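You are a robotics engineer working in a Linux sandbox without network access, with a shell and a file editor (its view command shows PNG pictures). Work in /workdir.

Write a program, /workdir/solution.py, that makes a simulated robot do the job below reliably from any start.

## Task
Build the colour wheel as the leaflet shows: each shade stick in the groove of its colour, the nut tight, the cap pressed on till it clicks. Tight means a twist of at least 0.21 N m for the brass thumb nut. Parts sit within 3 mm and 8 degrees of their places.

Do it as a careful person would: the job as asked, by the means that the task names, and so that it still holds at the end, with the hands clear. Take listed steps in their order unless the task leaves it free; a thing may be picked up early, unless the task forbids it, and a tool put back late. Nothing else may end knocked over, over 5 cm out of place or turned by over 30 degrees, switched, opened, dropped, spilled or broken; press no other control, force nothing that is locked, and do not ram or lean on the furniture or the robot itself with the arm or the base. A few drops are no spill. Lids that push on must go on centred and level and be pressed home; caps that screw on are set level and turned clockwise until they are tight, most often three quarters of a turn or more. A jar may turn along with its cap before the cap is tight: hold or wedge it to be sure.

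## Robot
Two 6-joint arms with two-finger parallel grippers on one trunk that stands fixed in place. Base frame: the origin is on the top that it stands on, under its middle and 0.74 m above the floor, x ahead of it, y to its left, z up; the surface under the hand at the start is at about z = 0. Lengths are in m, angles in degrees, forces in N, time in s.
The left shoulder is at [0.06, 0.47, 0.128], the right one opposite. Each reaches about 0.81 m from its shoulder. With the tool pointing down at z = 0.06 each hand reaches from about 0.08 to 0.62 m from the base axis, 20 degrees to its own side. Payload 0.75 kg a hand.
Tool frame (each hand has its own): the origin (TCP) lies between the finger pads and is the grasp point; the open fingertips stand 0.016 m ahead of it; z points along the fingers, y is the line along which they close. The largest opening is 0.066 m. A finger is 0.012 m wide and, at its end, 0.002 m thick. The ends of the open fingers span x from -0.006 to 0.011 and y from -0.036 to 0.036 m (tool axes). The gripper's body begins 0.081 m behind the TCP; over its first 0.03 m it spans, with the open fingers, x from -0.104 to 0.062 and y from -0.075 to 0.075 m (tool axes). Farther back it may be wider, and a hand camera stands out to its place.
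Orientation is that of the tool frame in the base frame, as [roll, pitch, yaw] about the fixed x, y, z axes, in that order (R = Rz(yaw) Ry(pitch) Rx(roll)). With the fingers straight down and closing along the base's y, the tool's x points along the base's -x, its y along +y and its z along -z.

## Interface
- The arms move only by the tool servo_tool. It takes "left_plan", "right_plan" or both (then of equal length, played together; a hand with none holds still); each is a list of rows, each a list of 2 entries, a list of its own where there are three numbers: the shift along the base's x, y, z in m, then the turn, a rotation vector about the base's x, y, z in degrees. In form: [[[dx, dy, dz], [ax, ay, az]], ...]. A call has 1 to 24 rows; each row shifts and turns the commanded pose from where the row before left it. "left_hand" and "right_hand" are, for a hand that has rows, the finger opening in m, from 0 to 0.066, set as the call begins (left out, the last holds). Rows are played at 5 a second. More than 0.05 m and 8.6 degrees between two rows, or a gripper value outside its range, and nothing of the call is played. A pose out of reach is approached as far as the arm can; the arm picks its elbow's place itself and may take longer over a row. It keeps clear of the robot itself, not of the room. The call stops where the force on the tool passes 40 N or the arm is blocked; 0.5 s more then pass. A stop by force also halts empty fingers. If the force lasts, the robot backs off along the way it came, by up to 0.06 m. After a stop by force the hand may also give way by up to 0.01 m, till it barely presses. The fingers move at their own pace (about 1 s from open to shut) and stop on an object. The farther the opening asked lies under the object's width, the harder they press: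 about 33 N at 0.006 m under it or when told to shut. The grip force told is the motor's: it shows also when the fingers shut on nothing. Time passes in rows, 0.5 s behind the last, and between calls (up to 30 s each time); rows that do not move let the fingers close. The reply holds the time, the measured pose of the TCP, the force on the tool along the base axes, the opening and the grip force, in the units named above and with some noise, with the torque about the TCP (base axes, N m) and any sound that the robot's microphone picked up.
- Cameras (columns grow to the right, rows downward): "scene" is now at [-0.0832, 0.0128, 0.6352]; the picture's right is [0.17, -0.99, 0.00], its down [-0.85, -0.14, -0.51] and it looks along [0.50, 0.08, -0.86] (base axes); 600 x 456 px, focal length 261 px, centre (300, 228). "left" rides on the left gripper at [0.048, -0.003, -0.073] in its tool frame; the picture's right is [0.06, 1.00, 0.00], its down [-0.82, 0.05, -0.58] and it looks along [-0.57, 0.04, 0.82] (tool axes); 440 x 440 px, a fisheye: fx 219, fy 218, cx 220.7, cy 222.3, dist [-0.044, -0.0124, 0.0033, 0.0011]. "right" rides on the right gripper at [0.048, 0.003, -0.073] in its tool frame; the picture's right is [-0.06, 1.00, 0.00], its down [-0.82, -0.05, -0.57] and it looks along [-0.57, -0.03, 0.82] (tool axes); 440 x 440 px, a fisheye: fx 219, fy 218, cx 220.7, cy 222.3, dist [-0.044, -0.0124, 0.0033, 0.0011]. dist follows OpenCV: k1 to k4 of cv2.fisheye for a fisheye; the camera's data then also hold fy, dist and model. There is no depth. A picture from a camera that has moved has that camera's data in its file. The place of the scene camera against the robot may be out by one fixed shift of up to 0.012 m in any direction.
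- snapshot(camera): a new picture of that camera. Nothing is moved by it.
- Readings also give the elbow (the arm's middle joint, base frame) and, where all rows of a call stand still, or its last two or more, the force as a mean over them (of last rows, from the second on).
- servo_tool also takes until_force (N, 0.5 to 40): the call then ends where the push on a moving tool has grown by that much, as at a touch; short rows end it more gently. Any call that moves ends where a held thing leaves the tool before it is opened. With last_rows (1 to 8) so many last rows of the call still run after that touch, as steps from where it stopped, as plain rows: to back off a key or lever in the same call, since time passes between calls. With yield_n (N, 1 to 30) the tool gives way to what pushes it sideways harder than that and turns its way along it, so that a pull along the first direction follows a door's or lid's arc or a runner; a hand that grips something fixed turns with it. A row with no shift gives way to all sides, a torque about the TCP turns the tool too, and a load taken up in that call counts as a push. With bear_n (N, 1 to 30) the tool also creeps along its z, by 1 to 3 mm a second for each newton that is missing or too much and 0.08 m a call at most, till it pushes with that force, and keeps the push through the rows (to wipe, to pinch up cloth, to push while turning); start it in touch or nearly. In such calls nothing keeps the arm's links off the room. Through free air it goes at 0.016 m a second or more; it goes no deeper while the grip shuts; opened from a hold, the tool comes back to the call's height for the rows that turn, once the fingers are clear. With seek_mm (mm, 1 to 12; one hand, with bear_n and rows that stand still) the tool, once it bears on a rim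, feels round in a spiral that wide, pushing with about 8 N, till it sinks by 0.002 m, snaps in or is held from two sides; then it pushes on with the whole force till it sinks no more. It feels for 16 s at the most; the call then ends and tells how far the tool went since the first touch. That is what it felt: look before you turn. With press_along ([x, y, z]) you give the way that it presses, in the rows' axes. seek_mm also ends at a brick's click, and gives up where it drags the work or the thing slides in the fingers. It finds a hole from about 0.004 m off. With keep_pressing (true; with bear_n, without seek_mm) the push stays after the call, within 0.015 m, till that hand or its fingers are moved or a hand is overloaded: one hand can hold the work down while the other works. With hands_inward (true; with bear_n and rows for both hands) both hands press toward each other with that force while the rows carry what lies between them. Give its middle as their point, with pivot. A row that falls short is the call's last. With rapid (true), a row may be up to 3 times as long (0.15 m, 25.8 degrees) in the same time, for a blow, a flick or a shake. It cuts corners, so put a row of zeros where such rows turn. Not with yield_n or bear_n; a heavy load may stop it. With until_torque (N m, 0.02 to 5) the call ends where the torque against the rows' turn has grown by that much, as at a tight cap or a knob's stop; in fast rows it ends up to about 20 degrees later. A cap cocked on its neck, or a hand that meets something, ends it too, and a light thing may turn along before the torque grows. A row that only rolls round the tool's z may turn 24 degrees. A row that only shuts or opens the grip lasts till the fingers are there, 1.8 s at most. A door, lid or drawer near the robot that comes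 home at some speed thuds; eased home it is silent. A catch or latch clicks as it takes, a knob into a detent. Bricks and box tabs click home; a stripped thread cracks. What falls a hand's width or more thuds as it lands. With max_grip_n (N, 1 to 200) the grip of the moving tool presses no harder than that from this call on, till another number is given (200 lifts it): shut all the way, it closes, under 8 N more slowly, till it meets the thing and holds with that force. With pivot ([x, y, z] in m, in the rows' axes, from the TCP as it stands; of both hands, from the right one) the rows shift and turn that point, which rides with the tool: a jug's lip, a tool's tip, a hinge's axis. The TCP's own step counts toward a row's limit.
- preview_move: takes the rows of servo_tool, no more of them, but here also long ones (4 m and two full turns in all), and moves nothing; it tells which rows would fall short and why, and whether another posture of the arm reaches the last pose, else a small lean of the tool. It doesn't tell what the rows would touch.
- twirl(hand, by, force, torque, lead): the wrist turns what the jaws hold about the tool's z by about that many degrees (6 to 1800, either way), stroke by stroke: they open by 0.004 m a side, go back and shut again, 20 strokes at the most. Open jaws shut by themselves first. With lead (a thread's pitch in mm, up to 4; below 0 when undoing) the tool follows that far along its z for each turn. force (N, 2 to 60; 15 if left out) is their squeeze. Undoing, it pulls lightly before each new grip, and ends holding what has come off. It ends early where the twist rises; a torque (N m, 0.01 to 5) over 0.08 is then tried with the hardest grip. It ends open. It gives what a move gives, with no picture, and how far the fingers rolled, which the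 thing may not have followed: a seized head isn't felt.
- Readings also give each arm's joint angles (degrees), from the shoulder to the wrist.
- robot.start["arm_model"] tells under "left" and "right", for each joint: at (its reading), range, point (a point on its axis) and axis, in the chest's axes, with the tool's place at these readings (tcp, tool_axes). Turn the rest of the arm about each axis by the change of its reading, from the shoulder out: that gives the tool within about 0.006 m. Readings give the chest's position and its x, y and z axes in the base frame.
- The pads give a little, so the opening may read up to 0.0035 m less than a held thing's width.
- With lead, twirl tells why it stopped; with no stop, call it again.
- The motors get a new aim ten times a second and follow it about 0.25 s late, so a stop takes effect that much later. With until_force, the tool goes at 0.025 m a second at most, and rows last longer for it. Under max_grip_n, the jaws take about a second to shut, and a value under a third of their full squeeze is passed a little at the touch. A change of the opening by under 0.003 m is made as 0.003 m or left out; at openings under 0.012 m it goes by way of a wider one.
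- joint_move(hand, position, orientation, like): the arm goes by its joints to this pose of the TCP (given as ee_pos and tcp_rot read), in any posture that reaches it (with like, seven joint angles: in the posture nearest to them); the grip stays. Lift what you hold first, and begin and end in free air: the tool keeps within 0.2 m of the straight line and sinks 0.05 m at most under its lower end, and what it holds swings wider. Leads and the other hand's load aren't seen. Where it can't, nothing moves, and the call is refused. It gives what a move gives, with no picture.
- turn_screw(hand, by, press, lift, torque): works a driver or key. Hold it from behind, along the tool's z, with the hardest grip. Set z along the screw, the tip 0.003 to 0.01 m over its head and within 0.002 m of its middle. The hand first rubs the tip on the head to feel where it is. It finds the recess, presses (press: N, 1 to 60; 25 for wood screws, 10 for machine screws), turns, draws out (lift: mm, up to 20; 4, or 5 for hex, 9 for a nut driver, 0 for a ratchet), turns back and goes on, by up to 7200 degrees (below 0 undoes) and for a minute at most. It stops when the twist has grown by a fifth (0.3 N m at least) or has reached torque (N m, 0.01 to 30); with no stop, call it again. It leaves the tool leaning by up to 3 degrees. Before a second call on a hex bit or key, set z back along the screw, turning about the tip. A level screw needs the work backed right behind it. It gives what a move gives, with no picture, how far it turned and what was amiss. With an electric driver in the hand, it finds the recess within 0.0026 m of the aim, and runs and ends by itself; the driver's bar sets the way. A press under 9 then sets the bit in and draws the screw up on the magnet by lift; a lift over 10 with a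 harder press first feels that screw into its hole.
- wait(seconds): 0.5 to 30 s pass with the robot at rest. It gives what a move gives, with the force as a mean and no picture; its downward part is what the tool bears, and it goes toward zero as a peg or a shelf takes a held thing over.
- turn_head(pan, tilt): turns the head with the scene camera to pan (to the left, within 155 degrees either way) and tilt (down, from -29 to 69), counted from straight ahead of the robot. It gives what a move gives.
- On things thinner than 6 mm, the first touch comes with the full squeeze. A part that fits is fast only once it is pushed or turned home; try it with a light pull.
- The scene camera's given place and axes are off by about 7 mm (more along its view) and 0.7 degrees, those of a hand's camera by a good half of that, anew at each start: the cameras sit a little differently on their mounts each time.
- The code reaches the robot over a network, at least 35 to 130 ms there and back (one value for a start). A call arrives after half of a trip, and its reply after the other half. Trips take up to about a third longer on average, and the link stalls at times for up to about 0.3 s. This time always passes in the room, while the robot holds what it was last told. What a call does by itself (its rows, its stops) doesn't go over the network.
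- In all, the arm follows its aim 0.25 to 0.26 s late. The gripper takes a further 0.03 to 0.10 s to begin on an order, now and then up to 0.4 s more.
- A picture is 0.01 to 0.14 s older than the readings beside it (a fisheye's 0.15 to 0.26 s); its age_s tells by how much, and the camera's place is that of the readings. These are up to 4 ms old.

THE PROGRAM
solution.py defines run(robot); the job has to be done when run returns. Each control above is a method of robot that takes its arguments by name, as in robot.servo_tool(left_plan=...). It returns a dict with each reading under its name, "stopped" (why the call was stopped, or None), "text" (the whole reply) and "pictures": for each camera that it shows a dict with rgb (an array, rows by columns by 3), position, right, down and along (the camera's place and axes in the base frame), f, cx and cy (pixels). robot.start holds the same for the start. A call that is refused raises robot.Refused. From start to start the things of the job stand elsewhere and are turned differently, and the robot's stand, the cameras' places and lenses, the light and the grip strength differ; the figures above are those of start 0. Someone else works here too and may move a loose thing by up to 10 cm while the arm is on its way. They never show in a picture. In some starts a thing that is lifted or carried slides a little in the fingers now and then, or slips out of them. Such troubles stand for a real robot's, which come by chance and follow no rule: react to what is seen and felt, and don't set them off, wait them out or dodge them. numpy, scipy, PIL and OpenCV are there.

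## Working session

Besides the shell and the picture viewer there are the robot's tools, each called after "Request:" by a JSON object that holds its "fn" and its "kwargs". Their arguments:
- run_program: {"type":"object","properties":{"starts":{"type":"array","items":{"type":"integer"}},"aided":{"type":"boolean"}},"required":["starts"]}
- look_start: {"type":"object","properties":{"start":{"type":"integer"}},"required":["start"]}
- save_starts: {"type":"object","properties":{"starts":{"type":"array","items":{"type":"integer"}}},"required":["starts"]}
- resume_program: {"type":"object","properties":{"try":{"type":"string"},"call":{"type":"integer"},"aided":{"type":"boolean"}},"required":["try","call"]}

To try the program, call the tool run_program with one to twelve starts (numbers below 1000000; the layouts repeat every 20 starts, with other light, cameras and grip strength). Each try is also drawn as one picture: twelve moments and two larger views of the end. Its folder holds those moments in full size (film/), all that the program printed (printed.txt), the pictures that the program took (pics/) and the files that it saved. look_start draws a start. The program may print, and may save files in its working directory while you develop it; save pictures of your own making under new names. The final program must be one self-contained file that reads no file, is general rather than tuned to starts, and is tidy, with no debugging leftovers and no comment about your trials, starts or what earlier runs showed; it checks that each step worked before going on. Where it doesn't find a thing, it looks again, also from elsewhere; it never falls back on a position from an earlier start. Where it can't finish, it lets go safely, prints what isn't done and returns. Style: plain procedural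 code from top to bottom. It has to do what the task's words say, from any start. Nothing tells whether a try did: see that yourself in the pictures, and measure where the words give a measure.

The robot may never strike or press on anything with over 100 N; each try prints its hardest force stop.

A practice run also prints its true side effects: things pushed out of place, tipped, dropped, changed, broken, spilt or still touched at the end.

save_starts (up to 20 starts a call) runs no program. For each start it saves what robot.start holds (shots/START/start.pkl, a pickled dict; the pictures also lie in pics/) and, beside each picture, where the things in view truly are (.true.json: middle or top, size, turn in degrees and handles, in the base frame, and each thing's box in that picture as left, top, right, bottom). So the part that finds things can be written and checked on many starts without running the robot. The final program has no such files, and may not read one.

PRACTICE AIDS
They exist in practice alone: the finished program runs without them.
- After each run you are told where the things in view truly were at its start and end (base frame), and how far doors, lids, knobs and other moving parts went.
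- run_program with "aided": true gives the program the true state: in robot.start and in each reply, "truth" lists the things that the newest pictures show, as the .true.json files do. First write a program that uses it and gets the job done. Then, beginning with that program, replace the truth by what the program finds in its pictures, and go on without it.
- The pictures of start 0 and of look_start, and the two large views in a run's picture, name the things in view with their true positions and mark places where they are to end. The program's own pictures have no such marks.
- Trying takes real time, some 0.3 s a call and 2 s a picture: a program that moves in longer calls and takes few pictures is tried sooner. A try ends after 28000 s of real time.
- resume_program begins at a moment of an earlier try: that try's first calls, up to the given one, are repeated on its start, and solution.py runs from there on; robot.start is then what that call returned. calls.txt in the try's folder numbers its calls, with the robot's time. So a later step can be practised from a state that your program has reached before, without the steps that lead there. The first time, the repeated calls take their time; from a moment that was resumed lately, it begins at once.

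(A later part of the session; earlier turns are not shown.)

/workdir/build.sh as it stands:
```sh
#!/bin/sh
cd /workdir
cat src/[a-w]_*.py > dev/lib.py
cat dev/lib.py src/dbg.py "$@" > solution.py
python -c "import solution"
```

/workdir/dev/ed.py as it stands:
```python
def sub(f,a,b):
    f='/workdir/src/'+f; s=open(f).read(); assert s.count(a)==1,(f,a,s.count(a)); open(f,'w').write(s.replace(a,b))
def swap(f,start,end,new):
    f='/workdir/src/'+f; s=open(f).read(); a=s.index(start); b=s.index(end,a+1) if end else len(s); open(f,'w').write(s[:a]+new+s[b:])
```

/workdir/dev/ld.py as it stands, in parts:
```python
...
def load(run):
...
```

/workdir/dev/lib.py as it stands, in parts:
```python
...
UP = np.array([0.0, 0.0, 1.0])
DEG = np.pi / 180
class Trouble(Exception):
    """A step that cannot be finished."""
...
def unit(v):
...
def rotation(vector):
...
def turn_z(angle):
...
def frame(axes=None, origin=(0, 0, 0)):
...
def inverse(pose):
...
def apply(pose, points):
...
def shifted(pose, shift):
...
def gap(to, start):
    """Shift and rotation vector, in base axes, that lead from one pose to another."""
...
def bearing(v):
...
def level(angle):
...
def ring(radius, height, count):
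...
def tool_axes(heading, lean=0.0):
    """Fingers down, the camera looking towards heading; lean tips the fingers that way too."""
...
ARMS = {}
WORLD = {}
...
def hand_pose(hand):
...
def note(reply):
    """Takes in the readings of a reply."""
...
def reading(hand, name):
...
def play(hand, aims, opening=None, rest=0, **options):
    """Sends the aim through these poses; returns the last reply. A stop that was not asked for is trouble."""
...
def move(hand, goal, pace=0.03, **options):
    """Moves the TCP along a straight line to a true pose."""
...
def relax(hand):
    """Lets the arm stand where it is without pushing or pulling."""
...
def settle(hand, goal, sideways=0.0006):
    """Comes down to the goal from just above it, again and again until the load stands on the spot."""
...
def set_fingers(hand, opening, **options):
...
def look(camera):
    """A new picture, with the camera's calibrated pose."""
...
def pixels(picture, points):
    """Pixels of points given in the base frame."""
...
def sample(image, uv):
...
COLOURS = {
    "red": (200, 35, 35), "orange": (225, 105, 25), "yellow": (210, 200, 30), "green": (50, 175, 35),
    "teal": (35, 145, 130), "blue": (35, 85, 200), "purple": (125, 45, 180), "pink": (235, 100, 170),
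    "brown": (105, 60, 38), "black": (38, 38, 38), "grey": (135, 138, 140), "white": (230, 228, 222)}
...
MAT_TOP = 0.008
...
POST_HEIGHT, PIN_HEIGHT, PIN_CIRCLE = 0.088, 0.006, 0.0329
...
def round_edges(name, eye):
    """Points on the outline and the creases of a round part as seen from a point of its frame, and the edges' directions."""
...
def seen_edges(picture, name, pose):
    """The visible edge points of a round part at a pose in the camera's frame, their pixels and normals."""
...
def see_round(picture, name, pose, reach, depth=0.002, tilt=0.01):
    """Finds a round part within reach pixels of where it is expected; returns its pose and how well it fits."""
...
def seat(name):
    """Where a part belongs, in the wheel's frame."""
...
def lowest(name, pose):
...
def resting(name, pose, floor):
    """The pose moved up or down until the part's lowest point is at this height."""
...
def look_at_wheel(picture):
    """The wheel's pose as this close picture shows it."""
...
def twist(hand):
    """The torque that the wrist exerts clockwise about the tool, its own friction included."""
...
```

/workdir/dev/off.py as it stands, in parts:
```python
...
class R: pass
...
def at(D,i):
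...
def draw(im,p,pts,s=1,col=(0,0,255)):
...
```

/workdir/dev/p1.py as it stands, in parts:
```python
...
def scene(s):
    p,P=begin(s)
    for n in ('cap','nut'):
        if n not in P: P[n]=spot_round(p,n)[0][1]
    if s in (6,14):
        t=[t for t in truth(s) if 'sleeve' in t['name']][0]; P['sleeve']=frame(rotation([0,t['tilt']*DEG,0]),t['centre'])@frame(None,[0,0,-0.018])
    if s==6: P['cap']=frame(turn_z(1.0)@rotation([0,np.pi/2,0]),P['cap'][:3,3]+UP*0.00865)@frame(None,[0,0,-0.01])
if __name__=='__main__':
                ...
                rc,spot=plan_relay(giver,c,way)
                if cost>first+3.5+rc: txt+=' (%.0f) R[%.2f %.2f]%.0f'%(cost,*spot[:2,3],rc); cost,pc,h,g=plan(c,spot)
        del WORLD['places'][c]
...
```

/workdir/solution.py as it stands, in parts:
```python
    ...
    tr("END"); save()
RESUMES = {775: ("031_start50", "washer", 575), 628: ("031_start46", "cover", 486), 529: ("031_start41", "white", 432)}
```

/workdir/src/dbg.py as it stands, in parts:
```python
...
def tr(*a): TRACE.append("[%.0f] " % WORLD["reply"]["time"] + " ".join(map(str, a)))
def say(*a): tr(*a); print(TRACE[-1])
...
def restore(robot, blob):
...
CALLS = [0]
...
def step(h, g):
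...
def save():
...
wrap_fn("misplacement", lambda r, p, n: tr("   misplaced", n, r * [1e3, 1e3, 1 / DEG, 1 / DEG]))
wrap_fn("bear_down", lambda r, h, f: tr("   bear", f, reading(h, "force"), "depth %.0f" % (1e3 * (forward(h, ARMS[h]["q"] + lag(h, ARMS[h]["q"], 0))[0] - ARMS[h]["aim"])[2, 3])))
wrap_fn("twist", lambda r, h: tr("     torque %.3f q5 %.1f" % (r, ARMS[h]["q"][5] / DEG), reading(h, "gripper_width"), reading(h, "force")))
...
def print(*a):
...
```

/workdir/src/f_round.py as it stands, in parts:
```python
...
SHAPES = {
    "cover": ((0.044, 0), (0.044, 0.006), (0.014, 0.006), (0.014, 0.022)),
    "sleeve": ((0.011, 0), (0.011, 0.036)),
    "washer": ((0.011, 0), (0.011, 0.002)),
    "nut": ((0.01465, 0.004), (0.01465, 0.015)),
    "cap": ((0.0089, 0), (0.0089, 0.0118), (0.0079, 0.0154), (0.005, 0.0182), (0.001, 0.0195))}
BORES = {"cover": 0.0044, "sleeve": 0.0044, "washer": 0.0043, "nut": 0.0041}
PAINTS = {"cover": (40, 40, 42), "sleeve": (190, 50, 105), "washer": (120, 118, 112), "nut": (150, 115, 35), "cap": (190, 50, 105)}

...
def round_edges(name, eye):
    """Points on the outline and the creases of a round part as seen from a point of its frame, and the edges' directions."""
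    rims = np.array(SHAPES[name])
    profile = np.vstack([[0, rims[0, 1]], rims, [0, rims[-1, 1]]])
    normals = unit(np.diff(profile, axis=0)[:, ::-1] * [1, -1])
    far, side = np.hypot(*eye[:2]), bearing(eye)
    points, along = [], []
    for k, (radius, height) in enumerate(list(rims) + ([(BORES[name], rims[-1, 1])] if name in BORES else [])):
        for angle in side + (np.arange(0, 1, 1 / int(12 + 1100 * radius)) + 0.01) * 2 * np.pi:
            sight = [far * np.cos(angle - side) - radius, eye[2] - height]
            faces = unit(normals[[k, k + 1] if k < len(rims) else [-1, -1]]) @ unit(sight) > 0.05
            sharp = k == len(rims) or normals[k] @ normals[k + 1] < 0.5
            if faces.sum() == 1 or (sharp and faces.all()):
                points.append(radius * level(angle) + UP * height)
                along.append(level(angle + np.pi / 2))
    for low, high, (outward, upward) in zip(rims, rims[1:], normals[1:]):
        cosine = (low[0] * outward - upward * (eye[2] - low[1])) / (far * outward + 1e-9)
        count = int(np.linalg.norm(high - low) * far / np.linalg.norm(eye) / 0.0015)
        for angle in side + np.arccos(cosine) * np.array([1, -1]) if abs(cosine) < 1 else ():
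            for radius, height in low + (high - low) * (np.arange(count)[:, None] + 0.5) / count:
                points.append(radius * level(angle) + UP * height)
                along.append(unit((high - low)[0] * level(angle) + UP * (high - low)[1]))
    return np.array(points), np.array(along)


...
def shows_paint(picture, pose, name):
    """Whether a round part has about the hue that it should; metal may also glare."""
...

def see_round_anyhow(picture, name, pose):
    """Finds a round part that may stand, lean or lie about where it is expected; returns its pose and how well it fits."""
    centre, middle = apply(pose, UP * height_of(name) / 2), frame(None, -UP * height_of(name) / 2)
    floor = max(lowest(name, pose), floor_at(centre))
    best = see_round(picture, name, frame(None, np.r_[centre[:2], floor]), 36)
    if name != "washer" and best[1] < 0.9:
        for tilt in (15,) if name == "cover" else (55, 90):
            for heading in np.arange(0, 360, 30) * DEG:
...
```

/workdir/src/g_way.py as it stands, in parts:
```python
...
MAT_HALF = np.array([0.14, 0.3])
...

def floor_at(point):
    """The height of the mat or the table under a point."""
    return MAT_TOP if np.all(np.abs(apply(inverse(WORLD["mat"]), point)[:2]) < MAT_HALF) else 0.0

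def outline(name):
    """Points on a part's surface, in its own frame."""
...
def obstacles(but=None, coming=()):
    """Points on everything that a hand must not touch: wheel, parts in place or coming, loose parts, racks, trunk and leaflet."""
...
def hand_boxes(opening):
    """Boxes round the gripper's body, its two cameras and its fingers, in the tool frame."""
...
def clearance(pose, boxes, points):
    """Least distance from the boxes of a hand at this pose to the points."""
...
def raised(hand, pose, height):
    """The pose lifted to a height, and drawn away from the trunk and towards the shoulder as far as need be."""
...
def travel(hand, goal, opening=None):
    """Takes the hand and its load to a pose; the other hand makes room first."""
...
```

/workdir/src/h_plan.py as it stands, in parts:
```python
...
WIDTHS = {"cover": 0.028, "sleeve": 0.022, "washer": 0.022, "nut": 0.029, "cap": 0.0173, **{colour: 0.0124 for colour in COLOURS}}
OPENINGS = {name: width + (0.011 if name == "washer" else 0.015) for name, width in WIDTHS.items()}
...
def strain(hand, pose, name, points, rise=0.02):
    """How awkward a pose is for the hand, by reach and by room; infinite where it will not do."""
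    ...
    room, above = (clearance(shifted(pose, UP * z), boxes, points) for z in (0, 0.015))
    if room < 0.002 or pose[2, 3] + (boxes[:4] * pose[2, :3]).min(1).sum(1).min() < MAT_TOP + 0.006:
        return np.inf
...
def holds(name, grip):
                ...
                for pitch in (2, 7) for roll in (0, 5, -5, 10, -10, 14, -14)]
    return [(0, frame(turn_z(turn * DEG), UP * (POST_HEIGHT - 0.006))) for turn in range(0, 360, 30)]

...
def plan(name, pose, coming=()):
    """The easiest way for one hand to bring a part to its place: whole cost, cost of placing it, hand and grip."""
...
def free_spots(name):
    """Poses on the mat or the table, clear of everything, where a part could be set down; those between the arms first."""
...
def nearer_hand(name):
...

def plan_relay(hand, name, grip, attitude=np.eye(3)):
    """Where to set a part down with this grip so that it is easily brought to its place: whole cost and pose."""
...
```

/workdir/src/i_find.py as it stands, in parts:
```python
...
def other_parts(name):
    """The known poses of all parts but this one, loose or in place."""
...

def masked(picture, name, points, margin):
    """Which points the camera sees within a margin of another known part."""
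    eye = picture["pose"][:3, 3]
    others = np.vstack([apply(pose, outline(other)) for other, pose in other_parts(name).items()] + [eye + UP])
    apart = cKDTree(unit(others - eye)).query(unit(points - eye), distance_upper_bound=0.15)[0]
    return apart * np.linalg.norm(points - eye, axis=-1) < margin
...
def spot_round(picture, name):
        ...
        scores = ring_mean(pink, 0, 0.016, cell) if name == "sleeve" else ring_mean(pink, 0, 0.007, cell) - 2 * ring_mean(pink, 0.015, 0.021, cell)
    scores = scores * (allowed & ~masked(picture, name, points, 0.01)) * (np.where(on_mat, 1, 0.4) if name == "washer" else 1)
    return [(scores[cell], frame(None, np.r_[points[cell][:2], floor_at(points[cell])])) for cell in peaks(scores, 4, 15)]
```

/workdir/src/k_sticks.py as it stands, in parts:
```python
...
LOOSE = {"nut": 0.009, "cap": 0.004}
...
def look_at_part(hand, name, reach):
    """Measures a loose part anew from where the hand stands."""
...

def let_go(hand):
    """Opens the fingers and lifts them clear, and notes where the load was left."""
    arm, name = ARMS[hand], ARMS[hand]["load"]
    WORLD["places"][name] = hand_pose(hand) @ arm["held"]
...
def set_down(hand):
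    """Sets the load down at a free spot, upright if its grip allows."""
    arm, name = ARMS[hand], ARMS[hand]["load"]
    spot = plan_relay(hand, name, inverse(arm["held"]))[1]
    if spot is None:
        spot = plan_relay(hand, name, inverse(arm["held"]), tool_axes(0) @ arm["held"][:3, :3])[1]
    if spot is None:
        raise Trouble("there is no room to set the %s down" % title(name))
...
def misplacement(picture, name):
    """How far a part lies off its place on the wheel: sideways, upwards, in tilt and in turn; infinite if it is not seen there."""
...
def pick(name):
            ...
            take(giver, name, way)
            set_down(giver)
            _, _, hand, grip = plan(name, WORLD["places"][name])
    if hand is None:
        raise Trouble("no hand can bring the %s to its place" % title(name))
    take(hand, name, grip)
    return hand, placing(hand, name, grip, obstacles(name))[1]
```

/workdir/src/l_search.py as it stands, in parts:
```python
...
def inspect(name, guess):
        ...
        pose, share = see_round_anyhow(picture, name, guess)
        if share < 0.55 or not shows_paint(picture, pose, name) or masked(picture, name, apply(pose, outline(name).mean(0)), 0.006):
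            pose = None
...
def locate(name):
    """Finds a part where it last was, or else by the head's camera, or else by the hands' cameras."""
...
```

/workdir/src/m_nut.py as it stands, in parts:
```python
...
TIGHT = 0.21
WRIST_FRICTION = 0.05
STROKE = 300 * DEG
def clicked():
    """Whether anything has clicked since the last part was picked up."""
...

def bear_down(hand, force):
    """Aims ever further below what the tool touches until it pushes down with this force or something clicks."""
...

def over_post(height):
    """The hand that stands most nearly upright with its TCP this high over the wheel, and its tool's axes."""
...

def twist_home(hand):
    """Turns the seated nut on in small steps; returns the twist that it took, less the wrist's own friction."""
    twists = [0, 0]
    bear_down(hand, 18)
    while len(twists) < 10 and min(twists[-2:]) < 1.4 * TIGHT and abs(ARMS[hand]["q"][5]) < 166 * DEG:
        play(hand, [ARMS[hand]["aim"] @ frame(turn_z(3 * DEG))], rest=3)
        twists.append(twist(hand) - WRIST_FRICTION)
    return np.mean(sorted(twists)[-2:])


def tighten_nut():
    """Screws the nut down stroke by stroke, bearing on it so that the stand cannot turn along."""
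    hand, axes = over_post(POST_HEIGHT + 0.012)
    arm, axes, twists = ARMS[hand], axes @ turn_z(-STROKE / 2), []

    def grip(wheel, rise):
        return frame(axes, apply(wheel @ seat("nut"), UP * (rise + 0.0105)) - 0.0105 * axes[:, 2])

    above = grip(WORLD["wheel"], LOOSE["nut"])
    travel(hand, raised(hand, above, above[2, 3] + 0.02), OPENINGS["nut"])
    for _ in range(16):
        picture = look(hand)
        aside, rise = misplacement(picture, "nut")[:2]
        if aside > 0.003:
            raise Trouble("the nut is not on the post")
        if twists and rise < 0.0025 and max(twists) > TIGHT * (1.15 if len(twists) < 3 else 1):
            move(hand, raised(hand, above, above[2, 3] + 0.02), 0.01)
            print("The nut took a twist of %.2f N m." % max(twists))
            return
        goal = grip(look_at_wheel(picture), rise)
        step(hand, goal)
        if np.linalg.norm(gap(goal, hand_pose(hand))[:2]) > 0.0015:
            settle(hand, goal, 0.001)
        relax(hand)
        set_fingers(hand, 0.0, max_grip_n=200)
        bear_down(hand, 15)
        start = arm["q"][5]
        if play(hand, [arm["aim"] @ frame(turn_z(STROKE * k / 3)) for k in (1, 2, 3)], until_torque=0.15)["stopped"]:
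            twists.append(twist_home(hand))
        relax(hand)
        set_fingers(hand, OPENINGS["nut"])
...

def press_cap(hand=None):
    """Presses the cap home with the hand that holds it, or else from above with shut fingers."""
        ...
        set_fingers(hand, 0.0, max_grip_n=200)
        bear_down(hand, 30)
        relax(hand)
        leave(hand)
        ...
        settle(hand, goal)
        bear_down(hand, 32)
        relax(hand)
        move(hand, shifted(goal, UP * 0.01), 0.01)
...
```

View /tmp/o.png

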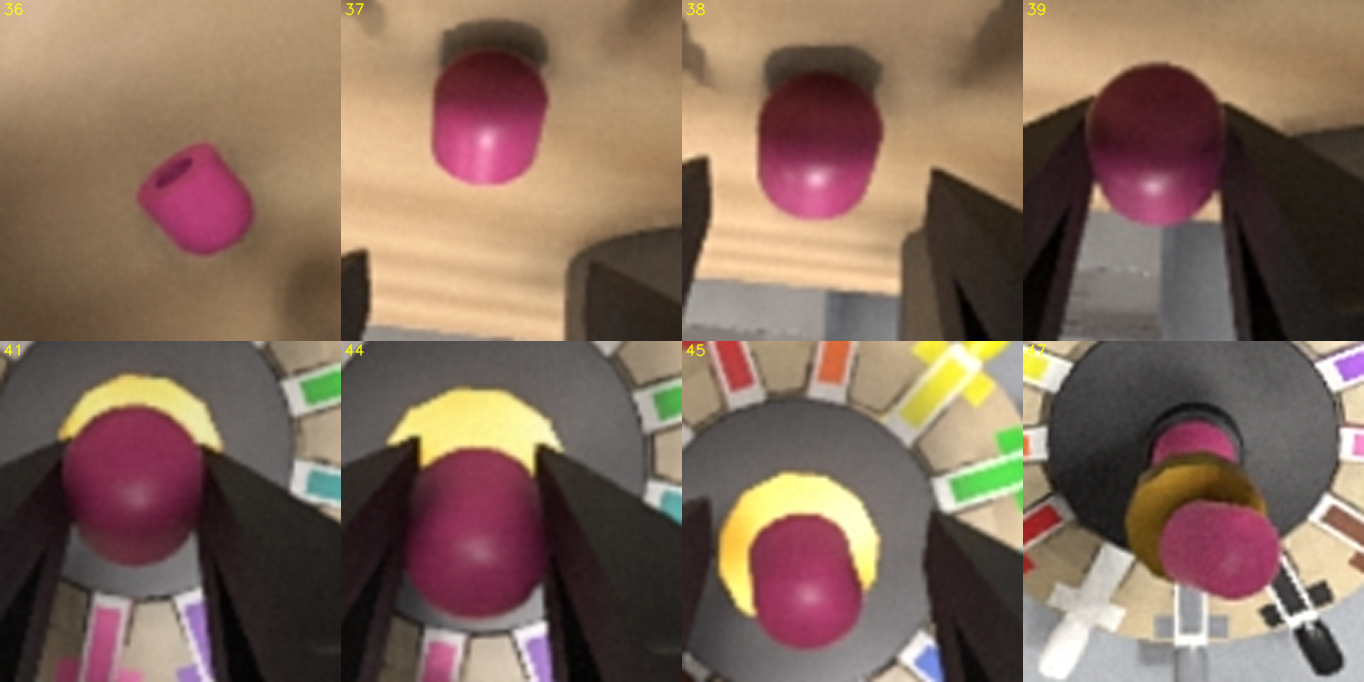

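```bash
cd /workdir; cat >> src/dbg.py <<'E'
def resume_look(robot, run, index):
    e = pickle.load(open("/workdir/runs/%s/log.pkl" % run, "rb"))["log"][index]
    restore(robot, e["state"]); CALLS[0] = e["call"]; note(robot.wait(seconds=0.5))
def hand_truths(hand, *words):
    r = WORLD["robot"].snapshot(camera=hand); CALLS[0] += 1
    say("   T", [(t["name"], t.get("centre"), t.get("yaw"), t.get("tilt")) for t in r.get("truth") or [] if any(w in t["name"] for w in words)])
E
cp src/x7.py src/x1.py
cat > src/x7.py <<'E'
def run(robot):
    try:
        resume_look(robot, "036_start46", 34)
        hand = "right"; arm = ARMS[hand]; axes = hand_pose(hand)[:3, :3]
        for push, way, steps, up in ((10, 1, 20, 0.0105), (10, 1, 14, 0.0105), (10, 1, 14, 0.0155), (14, 1, 14, 0.0155), (4, 1, 10, 0.0105), (12, -1, 12, 0.0105)):
            hand_truths(hand, "nut", "stand", "sleeve")
            wheel = look_at_wheel(look(hand))
            goal = frame(axes @ turn_z(50 * DEG * (way < 0)), apply(wheel @ seat("nut"), UP * up) - 0.0105 * axes[:, 2] - UP * 0.0105 * 0)
            step(hand, goal); relax(hand); z0 = hand_pose(hand)[2, 3]
            w = set_fingers(hand, 0.0, max_grip_n=200); f0 = reading(hand, "force")[2]
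            start = arm["aim"]
            for d in np.arange(0.004, push / 1000 + 0.0041, 0.004)[:-1].tolist() + [push / 1000]:
                play(hand, [shifted(start, -UP * d)], rest=2)
            say("push", push, "up", up, "w", w, "f0", f0, "F", reading(hand, "force"), "sink %.1f" % (1e3 * (z0 - hand_pose(hand)[2, 3])), "tcp over foot %.1f" % (1e3 * (z0 - (wheel @ seat("nut"))[2, 3])))
            out = []; q0 = arm["q"][5]
            for k in range(steps):
                play(hand, [arm["aim"] @ frame(turn_z(way * 3 * DEG))], rest=2)
                out.append("%.0f:%.2f/%.1f/%.1f/%.0f" % ((arm["q"][5] - q0) / DEG, twist(hand), 1e3 * reading(hand, "gripper_width"), 1e3 * (z0 - hand_pose(hand)[2, 3]), reading(hand, "force")[2]))
            say(" ".join(out))
            relax(hand); set_fingers(hand, 0.044)
            play(hand, [arm["aim"] @ frame(turn_z(q0 - arm["q"][5] - 50 * DEG * (way < 0)))], rest=2)
        hand_truths(hand, "nut", "stand", "sleeve")
    except Exception:
        traceback.print_exc()
    tr("END"); save()
E
./build.sh src/x7.py; sed -n '700,704p' runs/036_start46/calls.txt
```

```text
700 958.9 s servo_tool
701 962.3 s servo_tool
702 962.4 s snapshot
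703 963.4 s joint_move
704 964.4 s wait
```

Request:
{"fn": "resume_program", "kwargs": {"try": "036_start46", "call": 702, "aided": true}}

```text
start 46: the program ran to its end; ended at 1132 s after 159 calls; force stops 0; side effects: none; picture: runs/037_start46/film.png
truly, at the start (base frame, m): wheel stand middle [0.265, -0.052, 0.071], turned -90.0 degrees; red shade stick middle [0.287, 0.2, 0.019], turned 90.0 degrees; orange shade stick middle [0.331, -0.28, 0.019], turned -90.0 degrees; yellow shade stick middle [0.155, 0.2, 0.019], turned 90.0 degrees; green shade stick middle [0.199, -0.28, 0.019], turned -90.0 degrees; teal shade stick middle [0.375, 0.2, 0.019], turned 90.0 degrees; blue shade stick middle [0.243, -0.28, 0.019], turned -90.0 degrees; purple shade stick middle [0.199, 0.2, 0.019], turned 90.0 degrees; pink shade stick middle [0.375, -0.28, 0.019], turned -90.0 degrees; brown shade stick middle [0.155, -0.28, 0.019], turned -90.0 degrees; black shade stick middle [0.331, 0.2, 0.019], turned 90.0 degrees; grey shade stick middle [0.287, -0.28, 0.019], turned -90.0 degrees; white shade stick middle [0.243, 0.2, 0.019], turned 90.0 degrees; black wheel cover middle [0.335, 0.095, 0.019], turned -90.0 degrees; pink grip sleeve middle [0.421, -0.163, 0.018], turned -38.0 degrees; wide washer middle [0.265, -0.19, 0.017], turned -90.0 degrees
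truly, at the end (base frame, m): wheel stand middle [0.266, -0.052, 0.071], turned -93.0 degrees; red shade stick middle [0.332, -0.056, 0.048], turned -3.0 degrees; orange shade stick middle [0.321, -0.089, 0.048], turned -33.0 degrees; yellow shade stick middle [0.296, -0.112, 0.048], turned -63.0 degrees; green shade stick middle [0.262, -0.118, 0.048], turned -93.0 degrees; teal shade stick middle [0.23, -0.107, 0.048], turned -123.0 degrees; blue shade stick middle [0.206, -0.082, 0.048], turned -153.0 degrees; purple shade stick middle [0.2, -0.048, 0.048], turned 177.0 degrees; pink shade stick middle [0.211, -0.016, 0.048], turned 147.0 degrees; brown shade stick middle [0.236, 0.007, 0.048], turned 117.0 degrees; black shade stick middle [0.27, 0.015, 0.048], turned 87.0 degrees; grey shade stick middle [0.302, 0.003, 0.048], turned 57.0 degrees; white shade stick middle [0.325, -0.022, 0.048], turned 27.0 degrees; black wheel cover middle [0.266, -0.052, 0.059], turned -126.0 degrees; pink grip sleeve middle [0.266, -0.052, 0.088], turned 92.0 degrees; brass thumb nut middle [0.266, -0.052, 0.116], turned 74.0 degrees
-0.051, 0.071], -90.0, 0), ('pink grip sleeve', [0.265, -0.051, 0.088], 96.0, 0)]
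[1007] [1007] push 10 up 0.0105 w 0.0285 f0 -0.2 F [ 3.7  4.5 12. ] sink 0.2 tcp over foot 21.1
[1023] [1023] 3:-0.18/28.0/0.6/11 6:-0.09/27.5/1.6/12 8:0.11/27.2/1.7/6 11:0.25/27.0/1.8/2 13:0.44/27.0/1.8/4 16:0.41/27.0/1.8/4 19:0.47/27.2/1.9/3 22:0.49/27.2/1.9/4 24:0.50/27.2/1.9/3 28:0.48/27.5/2.0/4 31:0.46/28.0/2.0/4 34:0.44/28.0/1.9/4 37:0.45/28.5/2.1/4 40:0.35/28.5/2.0/3
[1027] [1027]    T [('wheel stand', [0.266, -0.052, 0.071], -93.0, 0), ('pink grip sleeve', [0.266, -0.052, 0.088], 93.0, 0)]
[1034] [1034] push 10 up 0.0155 w 0.029 f0 -0.5 F [ 1.9  3.2 12.6] sink 0.0 tcp over foot 26.0
[1051] [1051] 2:0.21/29.0/0.2/11 5:0.14/29.0/0.9/12 8:0.13/29.0/1.6/12 11:0.12/28.8/1.6/2 15:-0.02/28.3/1.7/6 18:-0.01/27.8/1.7/4 21:0.03/27.5/1.8/3 24:0.07/27.0/1.9/6 26:0.20/27.0/2.0/4 28:0.34/27.0/2.0/4 31:0.46/27.2/2.1/4 34:0.43/27.5/2.1/0 37:0.45/27.8/2.3/2 40:0.39/28.0/2.0/4
[1055] [1055]    T [('wheel stand', [0.267, -0.052, 0.071], -94.0, 0), ('pink grip sleeve', [0.267, -0.052, 0.088], 91.0, 0)]
[1064] [1064] push 14 up 0.0155 w 0.0288 f0 0.2 F [ 1.7  3.  15.4] sink 0.9 tcp over foot 25.9
[1080] [1080] 2:0.29/29.0/1.1/11 5:0.28/29.0/1.2/9 8:0.16/29.0/2.0/12 11:0.19/29.0/2.7/10 15:-0.05/28.5/2.9/4 18:-0.03/28.3/3.0/3 21:0.02/27.8/3.1/0 24:0.02/27.5/3.3/3 27:0.12/27.2/3.5/11 29:0.17/27.0/3.6/1 31:0.30/27.0/3.7/10 34:0.35/27.2/3.8/1 37:0.41/27.5/3.8/10 41:0.35/27.8/4.0/1
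[1084] [1084]    T [('wheel stand', [0.267, -0.052, 0.071], -94.0, 0), ('pink grip sleeve', [0.267, -0.052, 0.088], 91.0, 0)]
[1090] [1090] push 4 up 0.0105 w 0.0288 f0 -0.7 F [3.2 5.7 7.9] sink -0.0 tcp over foot 21.1
[1102] [1102] 2:0.31/29.0/-0.0/7 5:0.28/29.0/0.1/7 8:0.27/29.0/0.7/7 11:0.19/29.0/0.7/2 14:0.16/29.0/0.7/1 18:-0.06/28.5/0.7/0 21:0.03/28.0/0.7/0 24:0.02/27.5/0.4/0 27:0.03/27.2/0.4/1 29:0.13/27.0/0.4/1
[1106] [1106]    T [('wheel stand', [0.266, -0.052, 0.071], -94.0, 0), ('pink grip sleeve', [0.266, -0.052, 0.088], 91.0, 0)]
[1115] [1115] push 12 up 0.0105 w 0.029 f0 1.3 F [ 2.3  4.4 13.3] sink 0.3 tcp over foot 21.5
[1129] [1129] -3:-0.11/29.3/0.4/9 -5:-0.07/29.0/0.6/10 -9:0.06/28.5/1.1/10 -12:0.08/27.8/1.0/7 -15:-0.01/27.5/1.1/6 -17:-0.09/27.2/1.2/10 -20:-0.27/27.0/1.3/7 -23:-0.35/27.2/1.4/4 -25:-0.41/27.5/1.4/5 -28:-0.35/27.8/1.6/9 -31:-0.35/28.0/1.7/6 -35:-0.35/28.0/1.6/4
[1132] [1132]    T [('wheel stand', [0.266, -0.052, 0.071], -93.0, 0), ('pink grip sleeve', [0.266, -0.052, 0.088], 92.0, 0)]
```

```bash
cd /workdir; head -c 900 runs/037_start46/printed.txt; cd dev; python - <<'E'
from off import *
import dev.lib as L
D=load('036_start46'); p=at(D,36)
im=bgr(p['image'],1); s=8
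def edges(name, eye, bore):
    pts,al=round_edges(name,eye)
    return pts,al
for h in np.arange(0,360,30):
  for tilt in (108,):
    pose=resting('cap',frame(turn_z(h*DEG)@rotation([0,tilt*DEG,0]),[0.085,0.106,0])@frame(None,[0,0,-0.01]),0)
    T,sh=see_round(p,'cap',pose,24,0.004,0.15); print(h,round(sh,2),(T[:3,3]*1e3).round(1),round(np.arccos(T[2,2])/DEG),round(bearing(T[:3,2])/DEG))
    if h==0: best=T
big=bgr(p['image'],s); draw(big,p,apply(best,seen_edges(p,'cap',inverse(p['pose'])@best)[0]),s,(0,255,0)); draw(big,p,apply(best,ring(0.0042,0,16)),s,(255,255,0))
u,v=(pixels(p,apply(best,[0,0,0.01]))*s).astype(int); cv2.imwrite('/tmp/o.png',big[v-220:v+220,u-220:u+220])
E
```

```text
[964] [964]    T [('wheel stand', [0.265, -0.051, 0.071], -90.0, 0), ('pink grip sleeve', [0.265, -0.051, 0.088], 98.0, 0)]
[971] [971] push 10 up 0.0105 w 0.029 f0 -0.3 F [ 3.1  4.1 12.9] sink 0.1 tcp over foot 21.4
[995] [995] 2:0.25/29.0/0.2/14 5:0.25/29.0/0.3/13 8:0.26/29.0/0.4/12 11:0.21/29.0/1.1/11 14:0.25/29.0/1.2/3 17:0.23/29.0/1.2/4 20:0.22/29.0/1.3/2 23:0.17/29.0/1.3/3 26:0.11/29.0/1.4/4 30:0.07/28.5/1.5/3 33:0.01/28.3/1.7/3 36:0.01/27.5/1.8/4 38:0.19/27.0/1.8/4 41:0.23/27.0/1.9/3 44:0.24/27.0/1.9/3 47:0.27/27.0/1.9/4 50:0.35/27.2/1.9/2 52:0.39/27.2/1.9/5 55:0.39/27.2/1.9/6 58:0.40/27.2/1.9/5
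[999] [999]    T [('wheel stand', [0.265, -0.051, 0.071], -90.0, 0), ('pink grip sleeve', [0.265, -0.051, 0.088], 96.0, 0)]
[1007] [1007] push 10 up 0.0105 w 0.0285 f0 -0.2 F [ 3.7  4.5 12. ] sink 0.2 tcp over foot 21.1
[1023] [1023] 3:-0.18/28.0/0.6/11 6:-0.09/27.5/1.6/12 8:0.11/27.2/1.7/0 0.87 [ 75.6 103.3  11.8] 96 15
30 0.88 [ 75.6 103.3  11.6] 97 16
60 0.52 [82.3 96.5 13.3] 106 70
90 0.69 [89.6 96.5  6. ] 102 104
120 0.6 [89.6 96.6  6.8] 104 105
150 0.38 [ 89.3 100.6  20.3] 99 154
180 0.5 [ 92.8 106.7  12.3] 98 -173
210 0.56 [ 92.5 108.4  11.7] 97 -161
240 0.5 [ 89.1 111.6  15.2] 92 -129
270 0.54 [ 84.4 116.2  11. ] 100 -80
300 0.52 [ 81.3 115.1   9.4] 94 -63
330 0.57 [ 78.6 108.7  14.7] 129 -21
```

View /tmp/o.png

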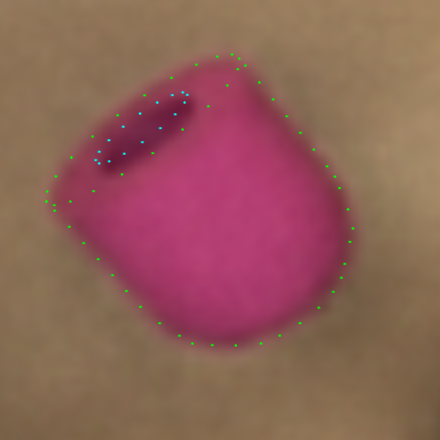

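```bash
cd /workdir/dev; python - <<'E'
from ed import *
# bores
sub('f_round.py','''BORES = {"cover": 0.0044, "sleeve": 0.0044, "washer": 0.0043, "nut": 0.0041}
''','''BORE = 0.0043
''')
swap('f_round.py','    for k, (radius, height) in enumerate(list(rims)','    for low, high','''    circles = [(radius, height, normals[[k, k + 1]]) for k, (radius, height) in enumerate(rims)]
    circles += [(BORE, 0, normals[[0, 0]])] + [(BORE, rims[-1, 1], normals[[-1, -1]])] * (name != "cap")
    for radius, height, sides in circles:
        for angle in side + (np.arange(0, 1, 1 / int(12 + 1100 * radius)) + 0.01) * 2 * np.pi:
            faces = sides @ unit([far * np.cos(angle - side) - radius, eye[2] - height]) > 0.05
            if faces.sum() == 1 or (faces.all() and (radius == BORE or sides[0] @ sides[1] < 0.5)):
                points.append(radius * level(angle) + UP * height)
                along.append(level(angle + np.pi / 2))
''')
swap('f_round.py','    if name != "washer" and best[1] < 0.9:',None,'''    for tilt, doubtful in TILTS[name] if best[1] < 0.9 else ():
        for heading in np.arange(0, 360, 30) * DEG:
            guess = resting(name, frame(turn_z(heading) @ rotation([0, tilt * DEG, 0]), centre) @ middle, floor)
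            found, share = see_round(picture, name, guess, 24, 0.004, 0.15)
            best = max(best, (found, share - doubtful), key=lambda fit: fit[1])
    return best
''')
sub('f_round.py','''PAINTS = {''','''# Tilts at which a round part may lean or lie, and how much better than upright such a fit has to be.
TILTS = {"cover": ((12, 0.1),), "sleeve": ((20, 0.15), (55, 0.1), (90, 0.1)), "washer": ((20, 0.2),),
         "nut": ((20, 0.15), (90, 0.15)), "cap": ((30, 0.2), (102, 0.1))}
PAINTS = {''')
sub('i_find.py','''    """Which points the camera sees within a margin of another known part."""
    eye = picture["pose"][:3, 3]
    others = np.vstack([apply(pose, outline(other)) for other, pose in other_parts(name).items()] + [eye + UP])
''','''    """Which points the camera sees within a margin of another known part that does not lie below them."""
    eye = picture["pose"][:3, 3]
    others = np.vstack([apply(pose, outline(other)) for other, pose in other_parts(name).items()] + [eye + UP])
    others = others[others[:, 2] > points[..., 2].min() - 0.012]
''')
sub('i_find.py','points[..., 2].min() - 0.012]','points[..., 2].min() - depth]')
sub('i_find.py','def masked(picture, name, points, margin):','def masked(picture, name, points, margin, depth):')
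sub('i_find.py','another known part that does not lie below them."""','another known part that lies at most this deep below them."""')
sub('i_find.py','masked(picture, name, points, 0.01)','masked(picture, name, points, 0.01, 0.03)')
sub('l_search.py','apply(pose, outline(name).mean(0)), 0.006)','apply(pose, outline(name).mean(0)), 0.006, 0)')
# planning
sub('h_plan.py','''    if room < 0.002 or pose[2, 3] + (boxes[:4] * pose[2, :3]).min(1).sum(1).min() < MAT_TOP + 0.006:''',
'''    corners = apply(pose, np.where(pose[2, :3] > 0, boxes[:4, 0], boxes[:4, 1]))
    if room < 0.002 or any(corner[2] < floor_at(corner, 0.06) + 0.006 for corner in corners):''')
sub('g_way.py','''def floor_at(point):
    """The height of the mat or the table under a point."""
    return MAT_TOP if np.all(np.abs(apply(inverse(WORLD["mat"]), point)[:2]) < MAT_HALF) else 0.0''','''def floor_at(point, around=0.0):
    """The height of the mat or the table under a point, or the greater one around it."""
    return MAT_TOP if np.all(np.abs(apply(inverse(WORLD["mat"]), point)[:2]) < MAT_HALF + around) else 0.0''')
sub('h_plan.py','''    return [(0, frame(turn_z(turn * DEG), UP * (POST_HEIGHT - 0.006))) for turn in range(0, 360, 30)]''',
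'''    # A cap that is held askew is hard to measure and to press.
    cost = 30 * (1 + grip[2, 2]) * (name == "cap")
    return [(cost, frame(turn_z(turn * DEG), UP * (POST_HEIGHT - 0.006))) for turn in range(0, 360, 30)]''')
swap('h_plan.py','def plan_relay',None,'''def plan_relay(hand, name, grip, tilts=(0, 12, 24)):
    """Where to set a part down with this grip so that it is easily brought to its place: whole cost and pose.
    A round part may be let go at a tilt that eases the hand's lean; from a slight one it rights itself."""
    points, ways, spots = obstacles(name), [], free_spots(name)
    upright = np.cross(grip[:3, 2], -UP)
    for tilt in tilts if name in SHAPES else (0,):
        attitude = rotation(unit(upright) * min(tilt * DEG, np.arccos(-np.clip(grip[2, 2], -1, 1))))
        for spot in spots:
            for turn in (0,) if name in COLOURS else np.arange(0, 360, 45) * DEG:
                pose = resting(name, spot @ frame(turn_z(turn) @ attitude), spot[2, 3])
                at = shifted(pose @ grip, UP * 0.002)
                cost = strain(hand, at, name, points, 0.06) + 400 * max(0, 0.015 - clearance(at, hand_boxes(0.05), points))
                if cost < 4:
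                    whole, last, taker, _ = plan(name, spot)
                    ways.append((cost + whole + tilt / 12, pose))
                    if taker == nearer_hand(name) and cost + whole - last < 1:
                        return ways[-1]
                    break
            if len(ways) > (150 if name in COLOURS else 8):
                break
        if ways:
            break
    return min(ways, key=lambda way: way[0], default=(np.inf, None))
''')
sub('k_sticks.py','''    spot = plan_relay(hand, name, inverse(arm["held"]))[1]
    if spot is None:
        spot = plan_relay(hand, name, inverse(arm["held"]), tool_axes(0) @ arm["held"][:3, :3])[1]
''','''    spot = plan_relay(hand, name, inverse(arm["held"]), (0, 12, 24, 32, 180))[1]
''')
sub('k_sticks.py','''    let_go(hand)
    look_at_part(hand, name, 24)
''','''    let_go(hand)
''')
sub('k_sticks.py','''            set_down(giver)
''','''            set_down(giver)
            if name in COLOURS:
                look_at_part(giver, name, 24)
            else:
                locate(name)
''')
# nut
swap('m_nut.py','def bear_down','def over_post','''def bear_down(hand, force, give):
    """Aims ever further below what the tool touches until it pushes with this force, has sunk this far or something clicks."""
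    start, height = ARMS[hand]["aim"], hand_pose(hand)[2, 3]
    for depth in np.arange(0.008, force / 500 + 0.005, 0.004):
        play(hand, [shifted(start, -UP * depth)], rest=2)
        if reading(hand, "force")[2] > force or hand_pose(hand)[2, 3] < height - give or clicked():
            break


''')
swap('m_nut.py','def twist_home','def press_cap','''def twist_home(hand):
    """Turns the seated nut on in small steps; returns the greatest twist that it took, less the wrist's own friction."""
    greatest = 0
    for _ in range(25):
        play(hand, [ARMS[hand]["aim"] @ frame(turn_z(3 * DEG))], rest=2)
        if reading(hand, "gripper_width") < WIDTHS["nut"] - 0.004:
            break
        greatest = max(greatest, twist(hand) - WRIST_FRICTION)
        if greatest > 1.6 * TIGHT:
            break
    return greatest


def tighten_nut():
    """Screws the nut down stroke by stroke, bearing on it so that the stand cannot turn along."""
    hand, axes = over_post(POST_HEIGHT + 0.012)
    arm, axes, twists, seated = ARMS[hand], axes @ turn_z(-STROKE / 2), [], False

    def grip(wheel, rise):
        return frame(axes, apply(wheel @ seat("nut"), UP * (rise + 0.0105)) - 0.0105 * axes[:, 2])

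    above = grip(WORLD["wheel"], LOOSE["nut"])
    travel(hand, raised(hand, above, above[2, 3] + 0.02), OPENINGS["nut"])
    for _ in range(18):
        picture = look(hand)
        aside, rise = misplacement(picture, "nut")[:2]
        if aside > 0.003:
            raise Trouble("the nut is not on the post")
        if twists and rise < 0.0025 and max(twists) > TIGHT * (1.35 if len(twists) < 3 else 1):
            move(hand, raised(hand, above, above[2, 3] + 0.02), 0.01)
            print("The nut took a twist of %.2f N m." % max(twists))
            return
        goal = grip(look_at_wheel(picture), rise)
        step(hand, goal)
        if np.linalg.norm(gap(goal, hand_pose(hand))[:2]) > 0.0015:
            settle(hand, goal, 0.001)
        relax(hand)
        set_fingers(hand, 0.0, max_grip_n=200)
        bear_down(hand, 13, 0.003)
        start = arm["q"][5]
        if seated:
            twists.append(twist_home(hand))
            seated = twists[-1] > 0.1
        else:
            seated = bool(play(hand, [arm["aim"] @ frame(turn_z(STROKE * k / 3)) for k in (1, 2, 3)], until_torque=0.15)["stopped"])
        relax(hand)
        set_fingers(hand, OPENINGS["nut"])
        back = (start - arm["q"][5]) * (arm["axes"][5] @ arm["tcp"][:3, 2])
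        play(hand, [arm["aim"] @ frame(turn_z(back * k / 3)) for k in (1, 2, 3)], rest=2)
    raise Trouble("the nut does not get tight")


''')
sub('m_nut.py','WRIST_FRICTION = 0.05','WRIST_FRICTION = 0.06')
sub('m_nut.py','''        bear_down(hand, 30)
''','''        relax(hand)
        bear_down(hand, 30, 0.008)
''')
sub('m_nut.py','''        bear_down(hand, 32)
''','''        relax(hand)
        bear_down(hand, 32, 0.012)
''')
sub('dbg.py','lambda r, h, f: tr("   bear", f,','lambda r, h, f, g: tr("   bear", f,')
sub('../dev/p1.py',"rotation([0,np.pi/2,0]),P['cap'][:3,3]+UP*0.00865)","rotation([0,102*DEG,0]),P['cap'][:3,3]+UP*0.0092)")
sub('../dev/p1.py',"if cost>first+3.5+rc: txt+=' (%.0f) R[%.2f %.2f]%.0f'%(cost,*spot[:2,3],rc); cost,pc,h,g=plan(c,spot)","if cost>first+3.5+rc: txt+=' (%.0f) R[%.2f %.2f t%.0f L%.0f]%.0f'%(cost,*spot[:2,3],np.arccos(min(1,spot[2,2]))/DEG,np.arcsin(-way[2,0])/DEG,rc); cost,pc,h,g=plan(c,spot if c in COLOURS else frame(None,np.r_[spot[:2,3],floor_at(spot[:3,3])]))")
E
cd ..; cp src/x1.py src/x7.py; sed -i 's/RESUMES = {/RESUMES = {1004: ("036_start46", "nut", 734), /' src/x7.py; ./build.sh src/x7.py; cd dev; python - <<'E'
from off import *
def ps(T): return (T[:3,3]*1e3).round(1),round(np.arccos(min(1,T[2,2]))/DEG),round(bearing(T[:3,2])/DEG)
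for run,i,n,g in (('036_start46',36,'cap',[0.082,0.099,0]),('036_start46',0,'sleeve',[0.4165,-0.1605,0]),('036_start46',48,'cap',[0.2688,-0.0516,0.130]),('033_start50',0,'nut',[0.097,-0.1695,0]),('031_start50',157,'nut',[0.19,-0.03,0])):
    D=load(run); p=at(D,i); t=time.time(); T,sh=see_round_anyhow(p,n,frame(None,g)); print(run,i,n,ps(T),round(sh,2),shows_paint(p,T,n),masked(p,n,apply(T,outline(n).mean(0)),0.006,0),round(time.time()-t,1))
E
python p1.py round 6 14 0; python t_round.py | cut -c1-130
```

```text
036_start46 36 cap (array([ 75.1, 102.9,  10.4]), 79, 18) 0.8 True False 2.3
036_start46 0 sleeve (array([ 409.2, -164.4,    9.3]), 58, -1) 0.84 True False 3.8
036_start46 48 cap (array([269.4, -52.3, 134.6]), 34, 171) 0.77 True False 2.1
033_start50 0 nut (array([  99. , -167.8,    0.6]), 5, -115) 0.8 True False 2.3
031_start50 157 nut (array([199.7, -43.9,  14.2]), 85, -168) 0.64 True True 1.6
6 10 cover l 1/0 L10 | sleeve r 11/0 L-65 | washer r 3/0 L-0 | nut r 0/0 L-0 | cap (21) R[0.16 0.04 t12 L-50]1 r 0/0 L-0
14 5 cover l 1/1 L-10 | sleeve r 9/0 L-55 | washer r 3/0 L-10 | nut r 0/0 L-0 | cap l 1/1 L10
0 6 cover l 1/0 L-10 | sleeve r 0/0 L10 | washer r 3/0 L10 | nut l 1/0 L10 | cap l 1/1 L-0
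0 1.3 cover 1.00/0.29 9 | sleeve 0.71/0.42 11 | cap 0.88/0.09 [258. 152.] | nut 1.96/0.54 [190. -42.] | washer 1.32/0.59 8
1 1.3 cover 1.00/0.31 10 | sleeve 0.66/0.33 10 | cap 0.85/0.55 [177. 165.] | nut 1.54/0.83 [145. -73.] | washer 1.29/0.80 10
2 1.3 cover 1.00/0.26 18 | sleeve 0.69/0.39 17 | cap 0.67/0.46 [130. -93.] | nut 1.58/0.88 [325. 339.] | washer 1.24/0.77 12
3 1.3 cover 1.00/0.29 13 | sleeve 0.66/0.27 12 | cap 0.78/0.10 [ 232. -153.] | nut 2.08/0.39 [154. -10.] | washer 0.96/0.62 10
4 1.3 cover 0.99/0.30 7 | sleeve 0.68/0.38 7 | cap 0.83/0.00 [ 267. -105.] | nut 2.06/0.81 [295. 179.] | washer 1.23/0.53 6
5 1.3 cover 0.88/0.29 19 | sleeve 0.58/0.26 12 | cap 0.61/0.09 [  94. -139.] | nut 1.89/0.76 [246.  36.] | washer 1.32/0.79 13
6 1.3 cover 1.00/0.45 10 | sleeve 0.71/0.41 6 | cap 1.00/0.02 [85. 99.] | nut 2.13/0.65 [174.  62.] | washer 0.99/0.57 11
7 1.3 cover 1.00/0.32 13 | sleeve 0.67/0.31 18 | cap 0.92/0.71 [ 243. -145.] | nut 2.10/0.81 [189. 182.] | washer 1.27/0.63 16
8 1.3 cover 1.00/0.27 13 | sleeve 0.68/0.30 11 | cap 0.76/0.29 [190. -64.] | nut 2.02/0.85 [282. 176.] | washer 1.25/0.72 10
9 1.3 cover 1.00/0.49 18 | sleeve 0.66/0.30 21 | cap 0.90/0.56 [286.  50.] | nut 2.06/1.37 [228. -75.] | washer 1.27/0.85 13
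10 1.3 cover 0.89/0.31 7 | sleeve 0.67/0.38 9 | cap 0.93/0.00 [ 159. -210.] | nut 1.56/1.17 [ 103. -172.] | washer 1.32/0.73 9
11 1.3 cover 1.00/0.27 8 | sleeve 0.60/0.24 9 | cap 0.78/0.00 [ 43. -94.] | nut 1.81/0.39 [307. 123.] | washer 1.37/0.77 12
12 1.2 cover 0.98/0.40 33 | sleeve 0.67/0.30 29 | cap 0.81/0.49 [250. -46.] | nut 1.97/0.91 [291. 200.] | washer 1.40/0.89 28
13 1.2 cover 1.00/0.45 6 | sleeve 0.65/0.24 4 | cap 0.72/0.25 [145. 188.] | nut 2.00/0.71 [ 144. -115.] | washer 1.02/0.60 3
14 1.2 cover 1.00/0.30 7 | sleeve 0.63/0.29 15 | cap 0.87/0.02 [211. 162.] | nut 0.76/0.71 [159. -96.] | washer 1.22/0.61 5
15 1.3 cover 1.00/0.29 5 | sleeve 0.71/0.39 3 | cap 0.89/0.08 [300. 129.] | nut 1.57/0.64 [ 82. 161.] | washer 1.34/0.65 1
16 1.2 cover 1.00/0.28 19 | sleeve 0.68/0.39 19 | cap 0.85/0.49 [160.  44.] | nut 1.96/0.78 [156. 129.] | washer 1.14/0.92 17
17 1.2 cover 1.00/0.30 9 | sleeve 0.66/0.25 12 | cap 0.84/0.09 [ 70. -87.] | nut 2.04/0.64 [195.  80.] | washer 0.99/0.58 11
18 1.2 cover 0.97/0.35 17 | sleeve 0.63/0.29 16 | cap 0.87/0.39 [ 144. -186.] | nut 1.79/0.74 [207. 119.] | washer 1.31/0.64 13
19 1.3 cover 1.00/0.28 7 | sleeve 0.73/0.37 1 | cap 0.82/0.23 [  15. -157.] | nut 2.15/0.76 [139. -25.] | washer 1.00/0.59 4
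```

```bash
cd /workdir/dev; python - <<'E'
from ed import *
sub('f_round.py','''def see_round_anyhow(''','''def opening_seen(picture, pose, name):
    """1 where the bore in a round part's foot should be in view and is, -1 where it should be and is not, else 0."""
    if unit(apply(inverse(pose), picture["pose"][:3, 3]))[2] > -0.12:
        return 0
    bore, around = (np.median(sample(picture["image"], pixels(picture, apply(pose, ring(radius, 0, 12)))).sum(1)) for radius in (0.0015, 0.0068))
    return 1 if bore < 0.85 * around else -1


def see_round_anyhow(''')
sub('f_round.py','(found, share - doubtful)','(found, share - doubtful + 0.15 * opening_seen(picture, found, name))')
E
cd ..; ./build.sh src/x7.py; cd dev; python - <<'E'
from off import *
def ps(T): return (T[:3,3]*1e3).round(1),round(np.arccos(min(1,T[2,2]))/DEG),round(bearing(T[:3,2])/DEG)
D=load('036_start46'); p=at(D,36)
for tilt in (90,102,112):
  for h in (0,15,30):
    pose=resting('cap',frame(turn_z(h*DEG)@rotation([0,tilt*DEG,0]),[0.085,0.106,0])@frame(None,[0,0,-0.01]),0)
    T,sh=see_round(p,'cap',pose,24,0.004,0.15); print(tilt,h,round(sh,2),ps(T),opening_seen(p,T,'cap'),round(1e3*lowest('cap',T),1), unit(apply(inverse(T), p["pose"][:3, 3]))[2])
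T,sh=see_round_anyhow(p,'cap',frame(None,[0.082,0.099,0])); print(ps(T),sh)
s=8;big=bgr(p['image'],s); draw(big,p,apply(T,seen_edges(p,'cap',inverse(p['pose'])@T)[0]),s,(0,255,0))
u,v=(pixels(p,apply(T,[0,0,0.01]))*s).astype(int); cv2.imwrite('/tmp/o.png',big[v-220:v+220,u-220:u+220])
E
```

```text
90 0 0.93 (array([ 75.4, 103. ,   9.5]), 77, 18) 0 0.9 0.12563670105378114
90 15 0.93 (array([ 75.4, 102.9,   9.6]), 77, 18) 0 0.9 0.12541749616878556
90 30 0.93 (array([ 75.5, 102.8,   9.3]), 77, 19) 0 0.7 0.13176272780237255
102 0 0.88 (array([ 75.1, 103. ,  10.5]), 79, 17) 0 1.7 0.09358857033302384
102 15 0.78 (array([ 76.3, 103.4,  11.7]), 102, 15) 1 0.5 -0.3222384311262879
102 30 0.79 (array([ 76.3, 103.4,  11.7]), 102, 16) 1 0.4 -0.32310157207878504
112 0 0.78 (array([ 76.3, 103.5,  11.8]), 103, 15) 1 0.6 -0.3259572512183332
112 15 0.78 (array([ 76.3, 103.5,  11.8]), 103, 15) 1 0.6 -0.32555358379796867
112 30 0.78 (array([ 76.3, 103.4,  11.8]), 103, 16) 1 0.6 -0.3254293952275592
(array([ 75.1, 102.9,  10.4]), 79, 18) 0.8047619047619048
```

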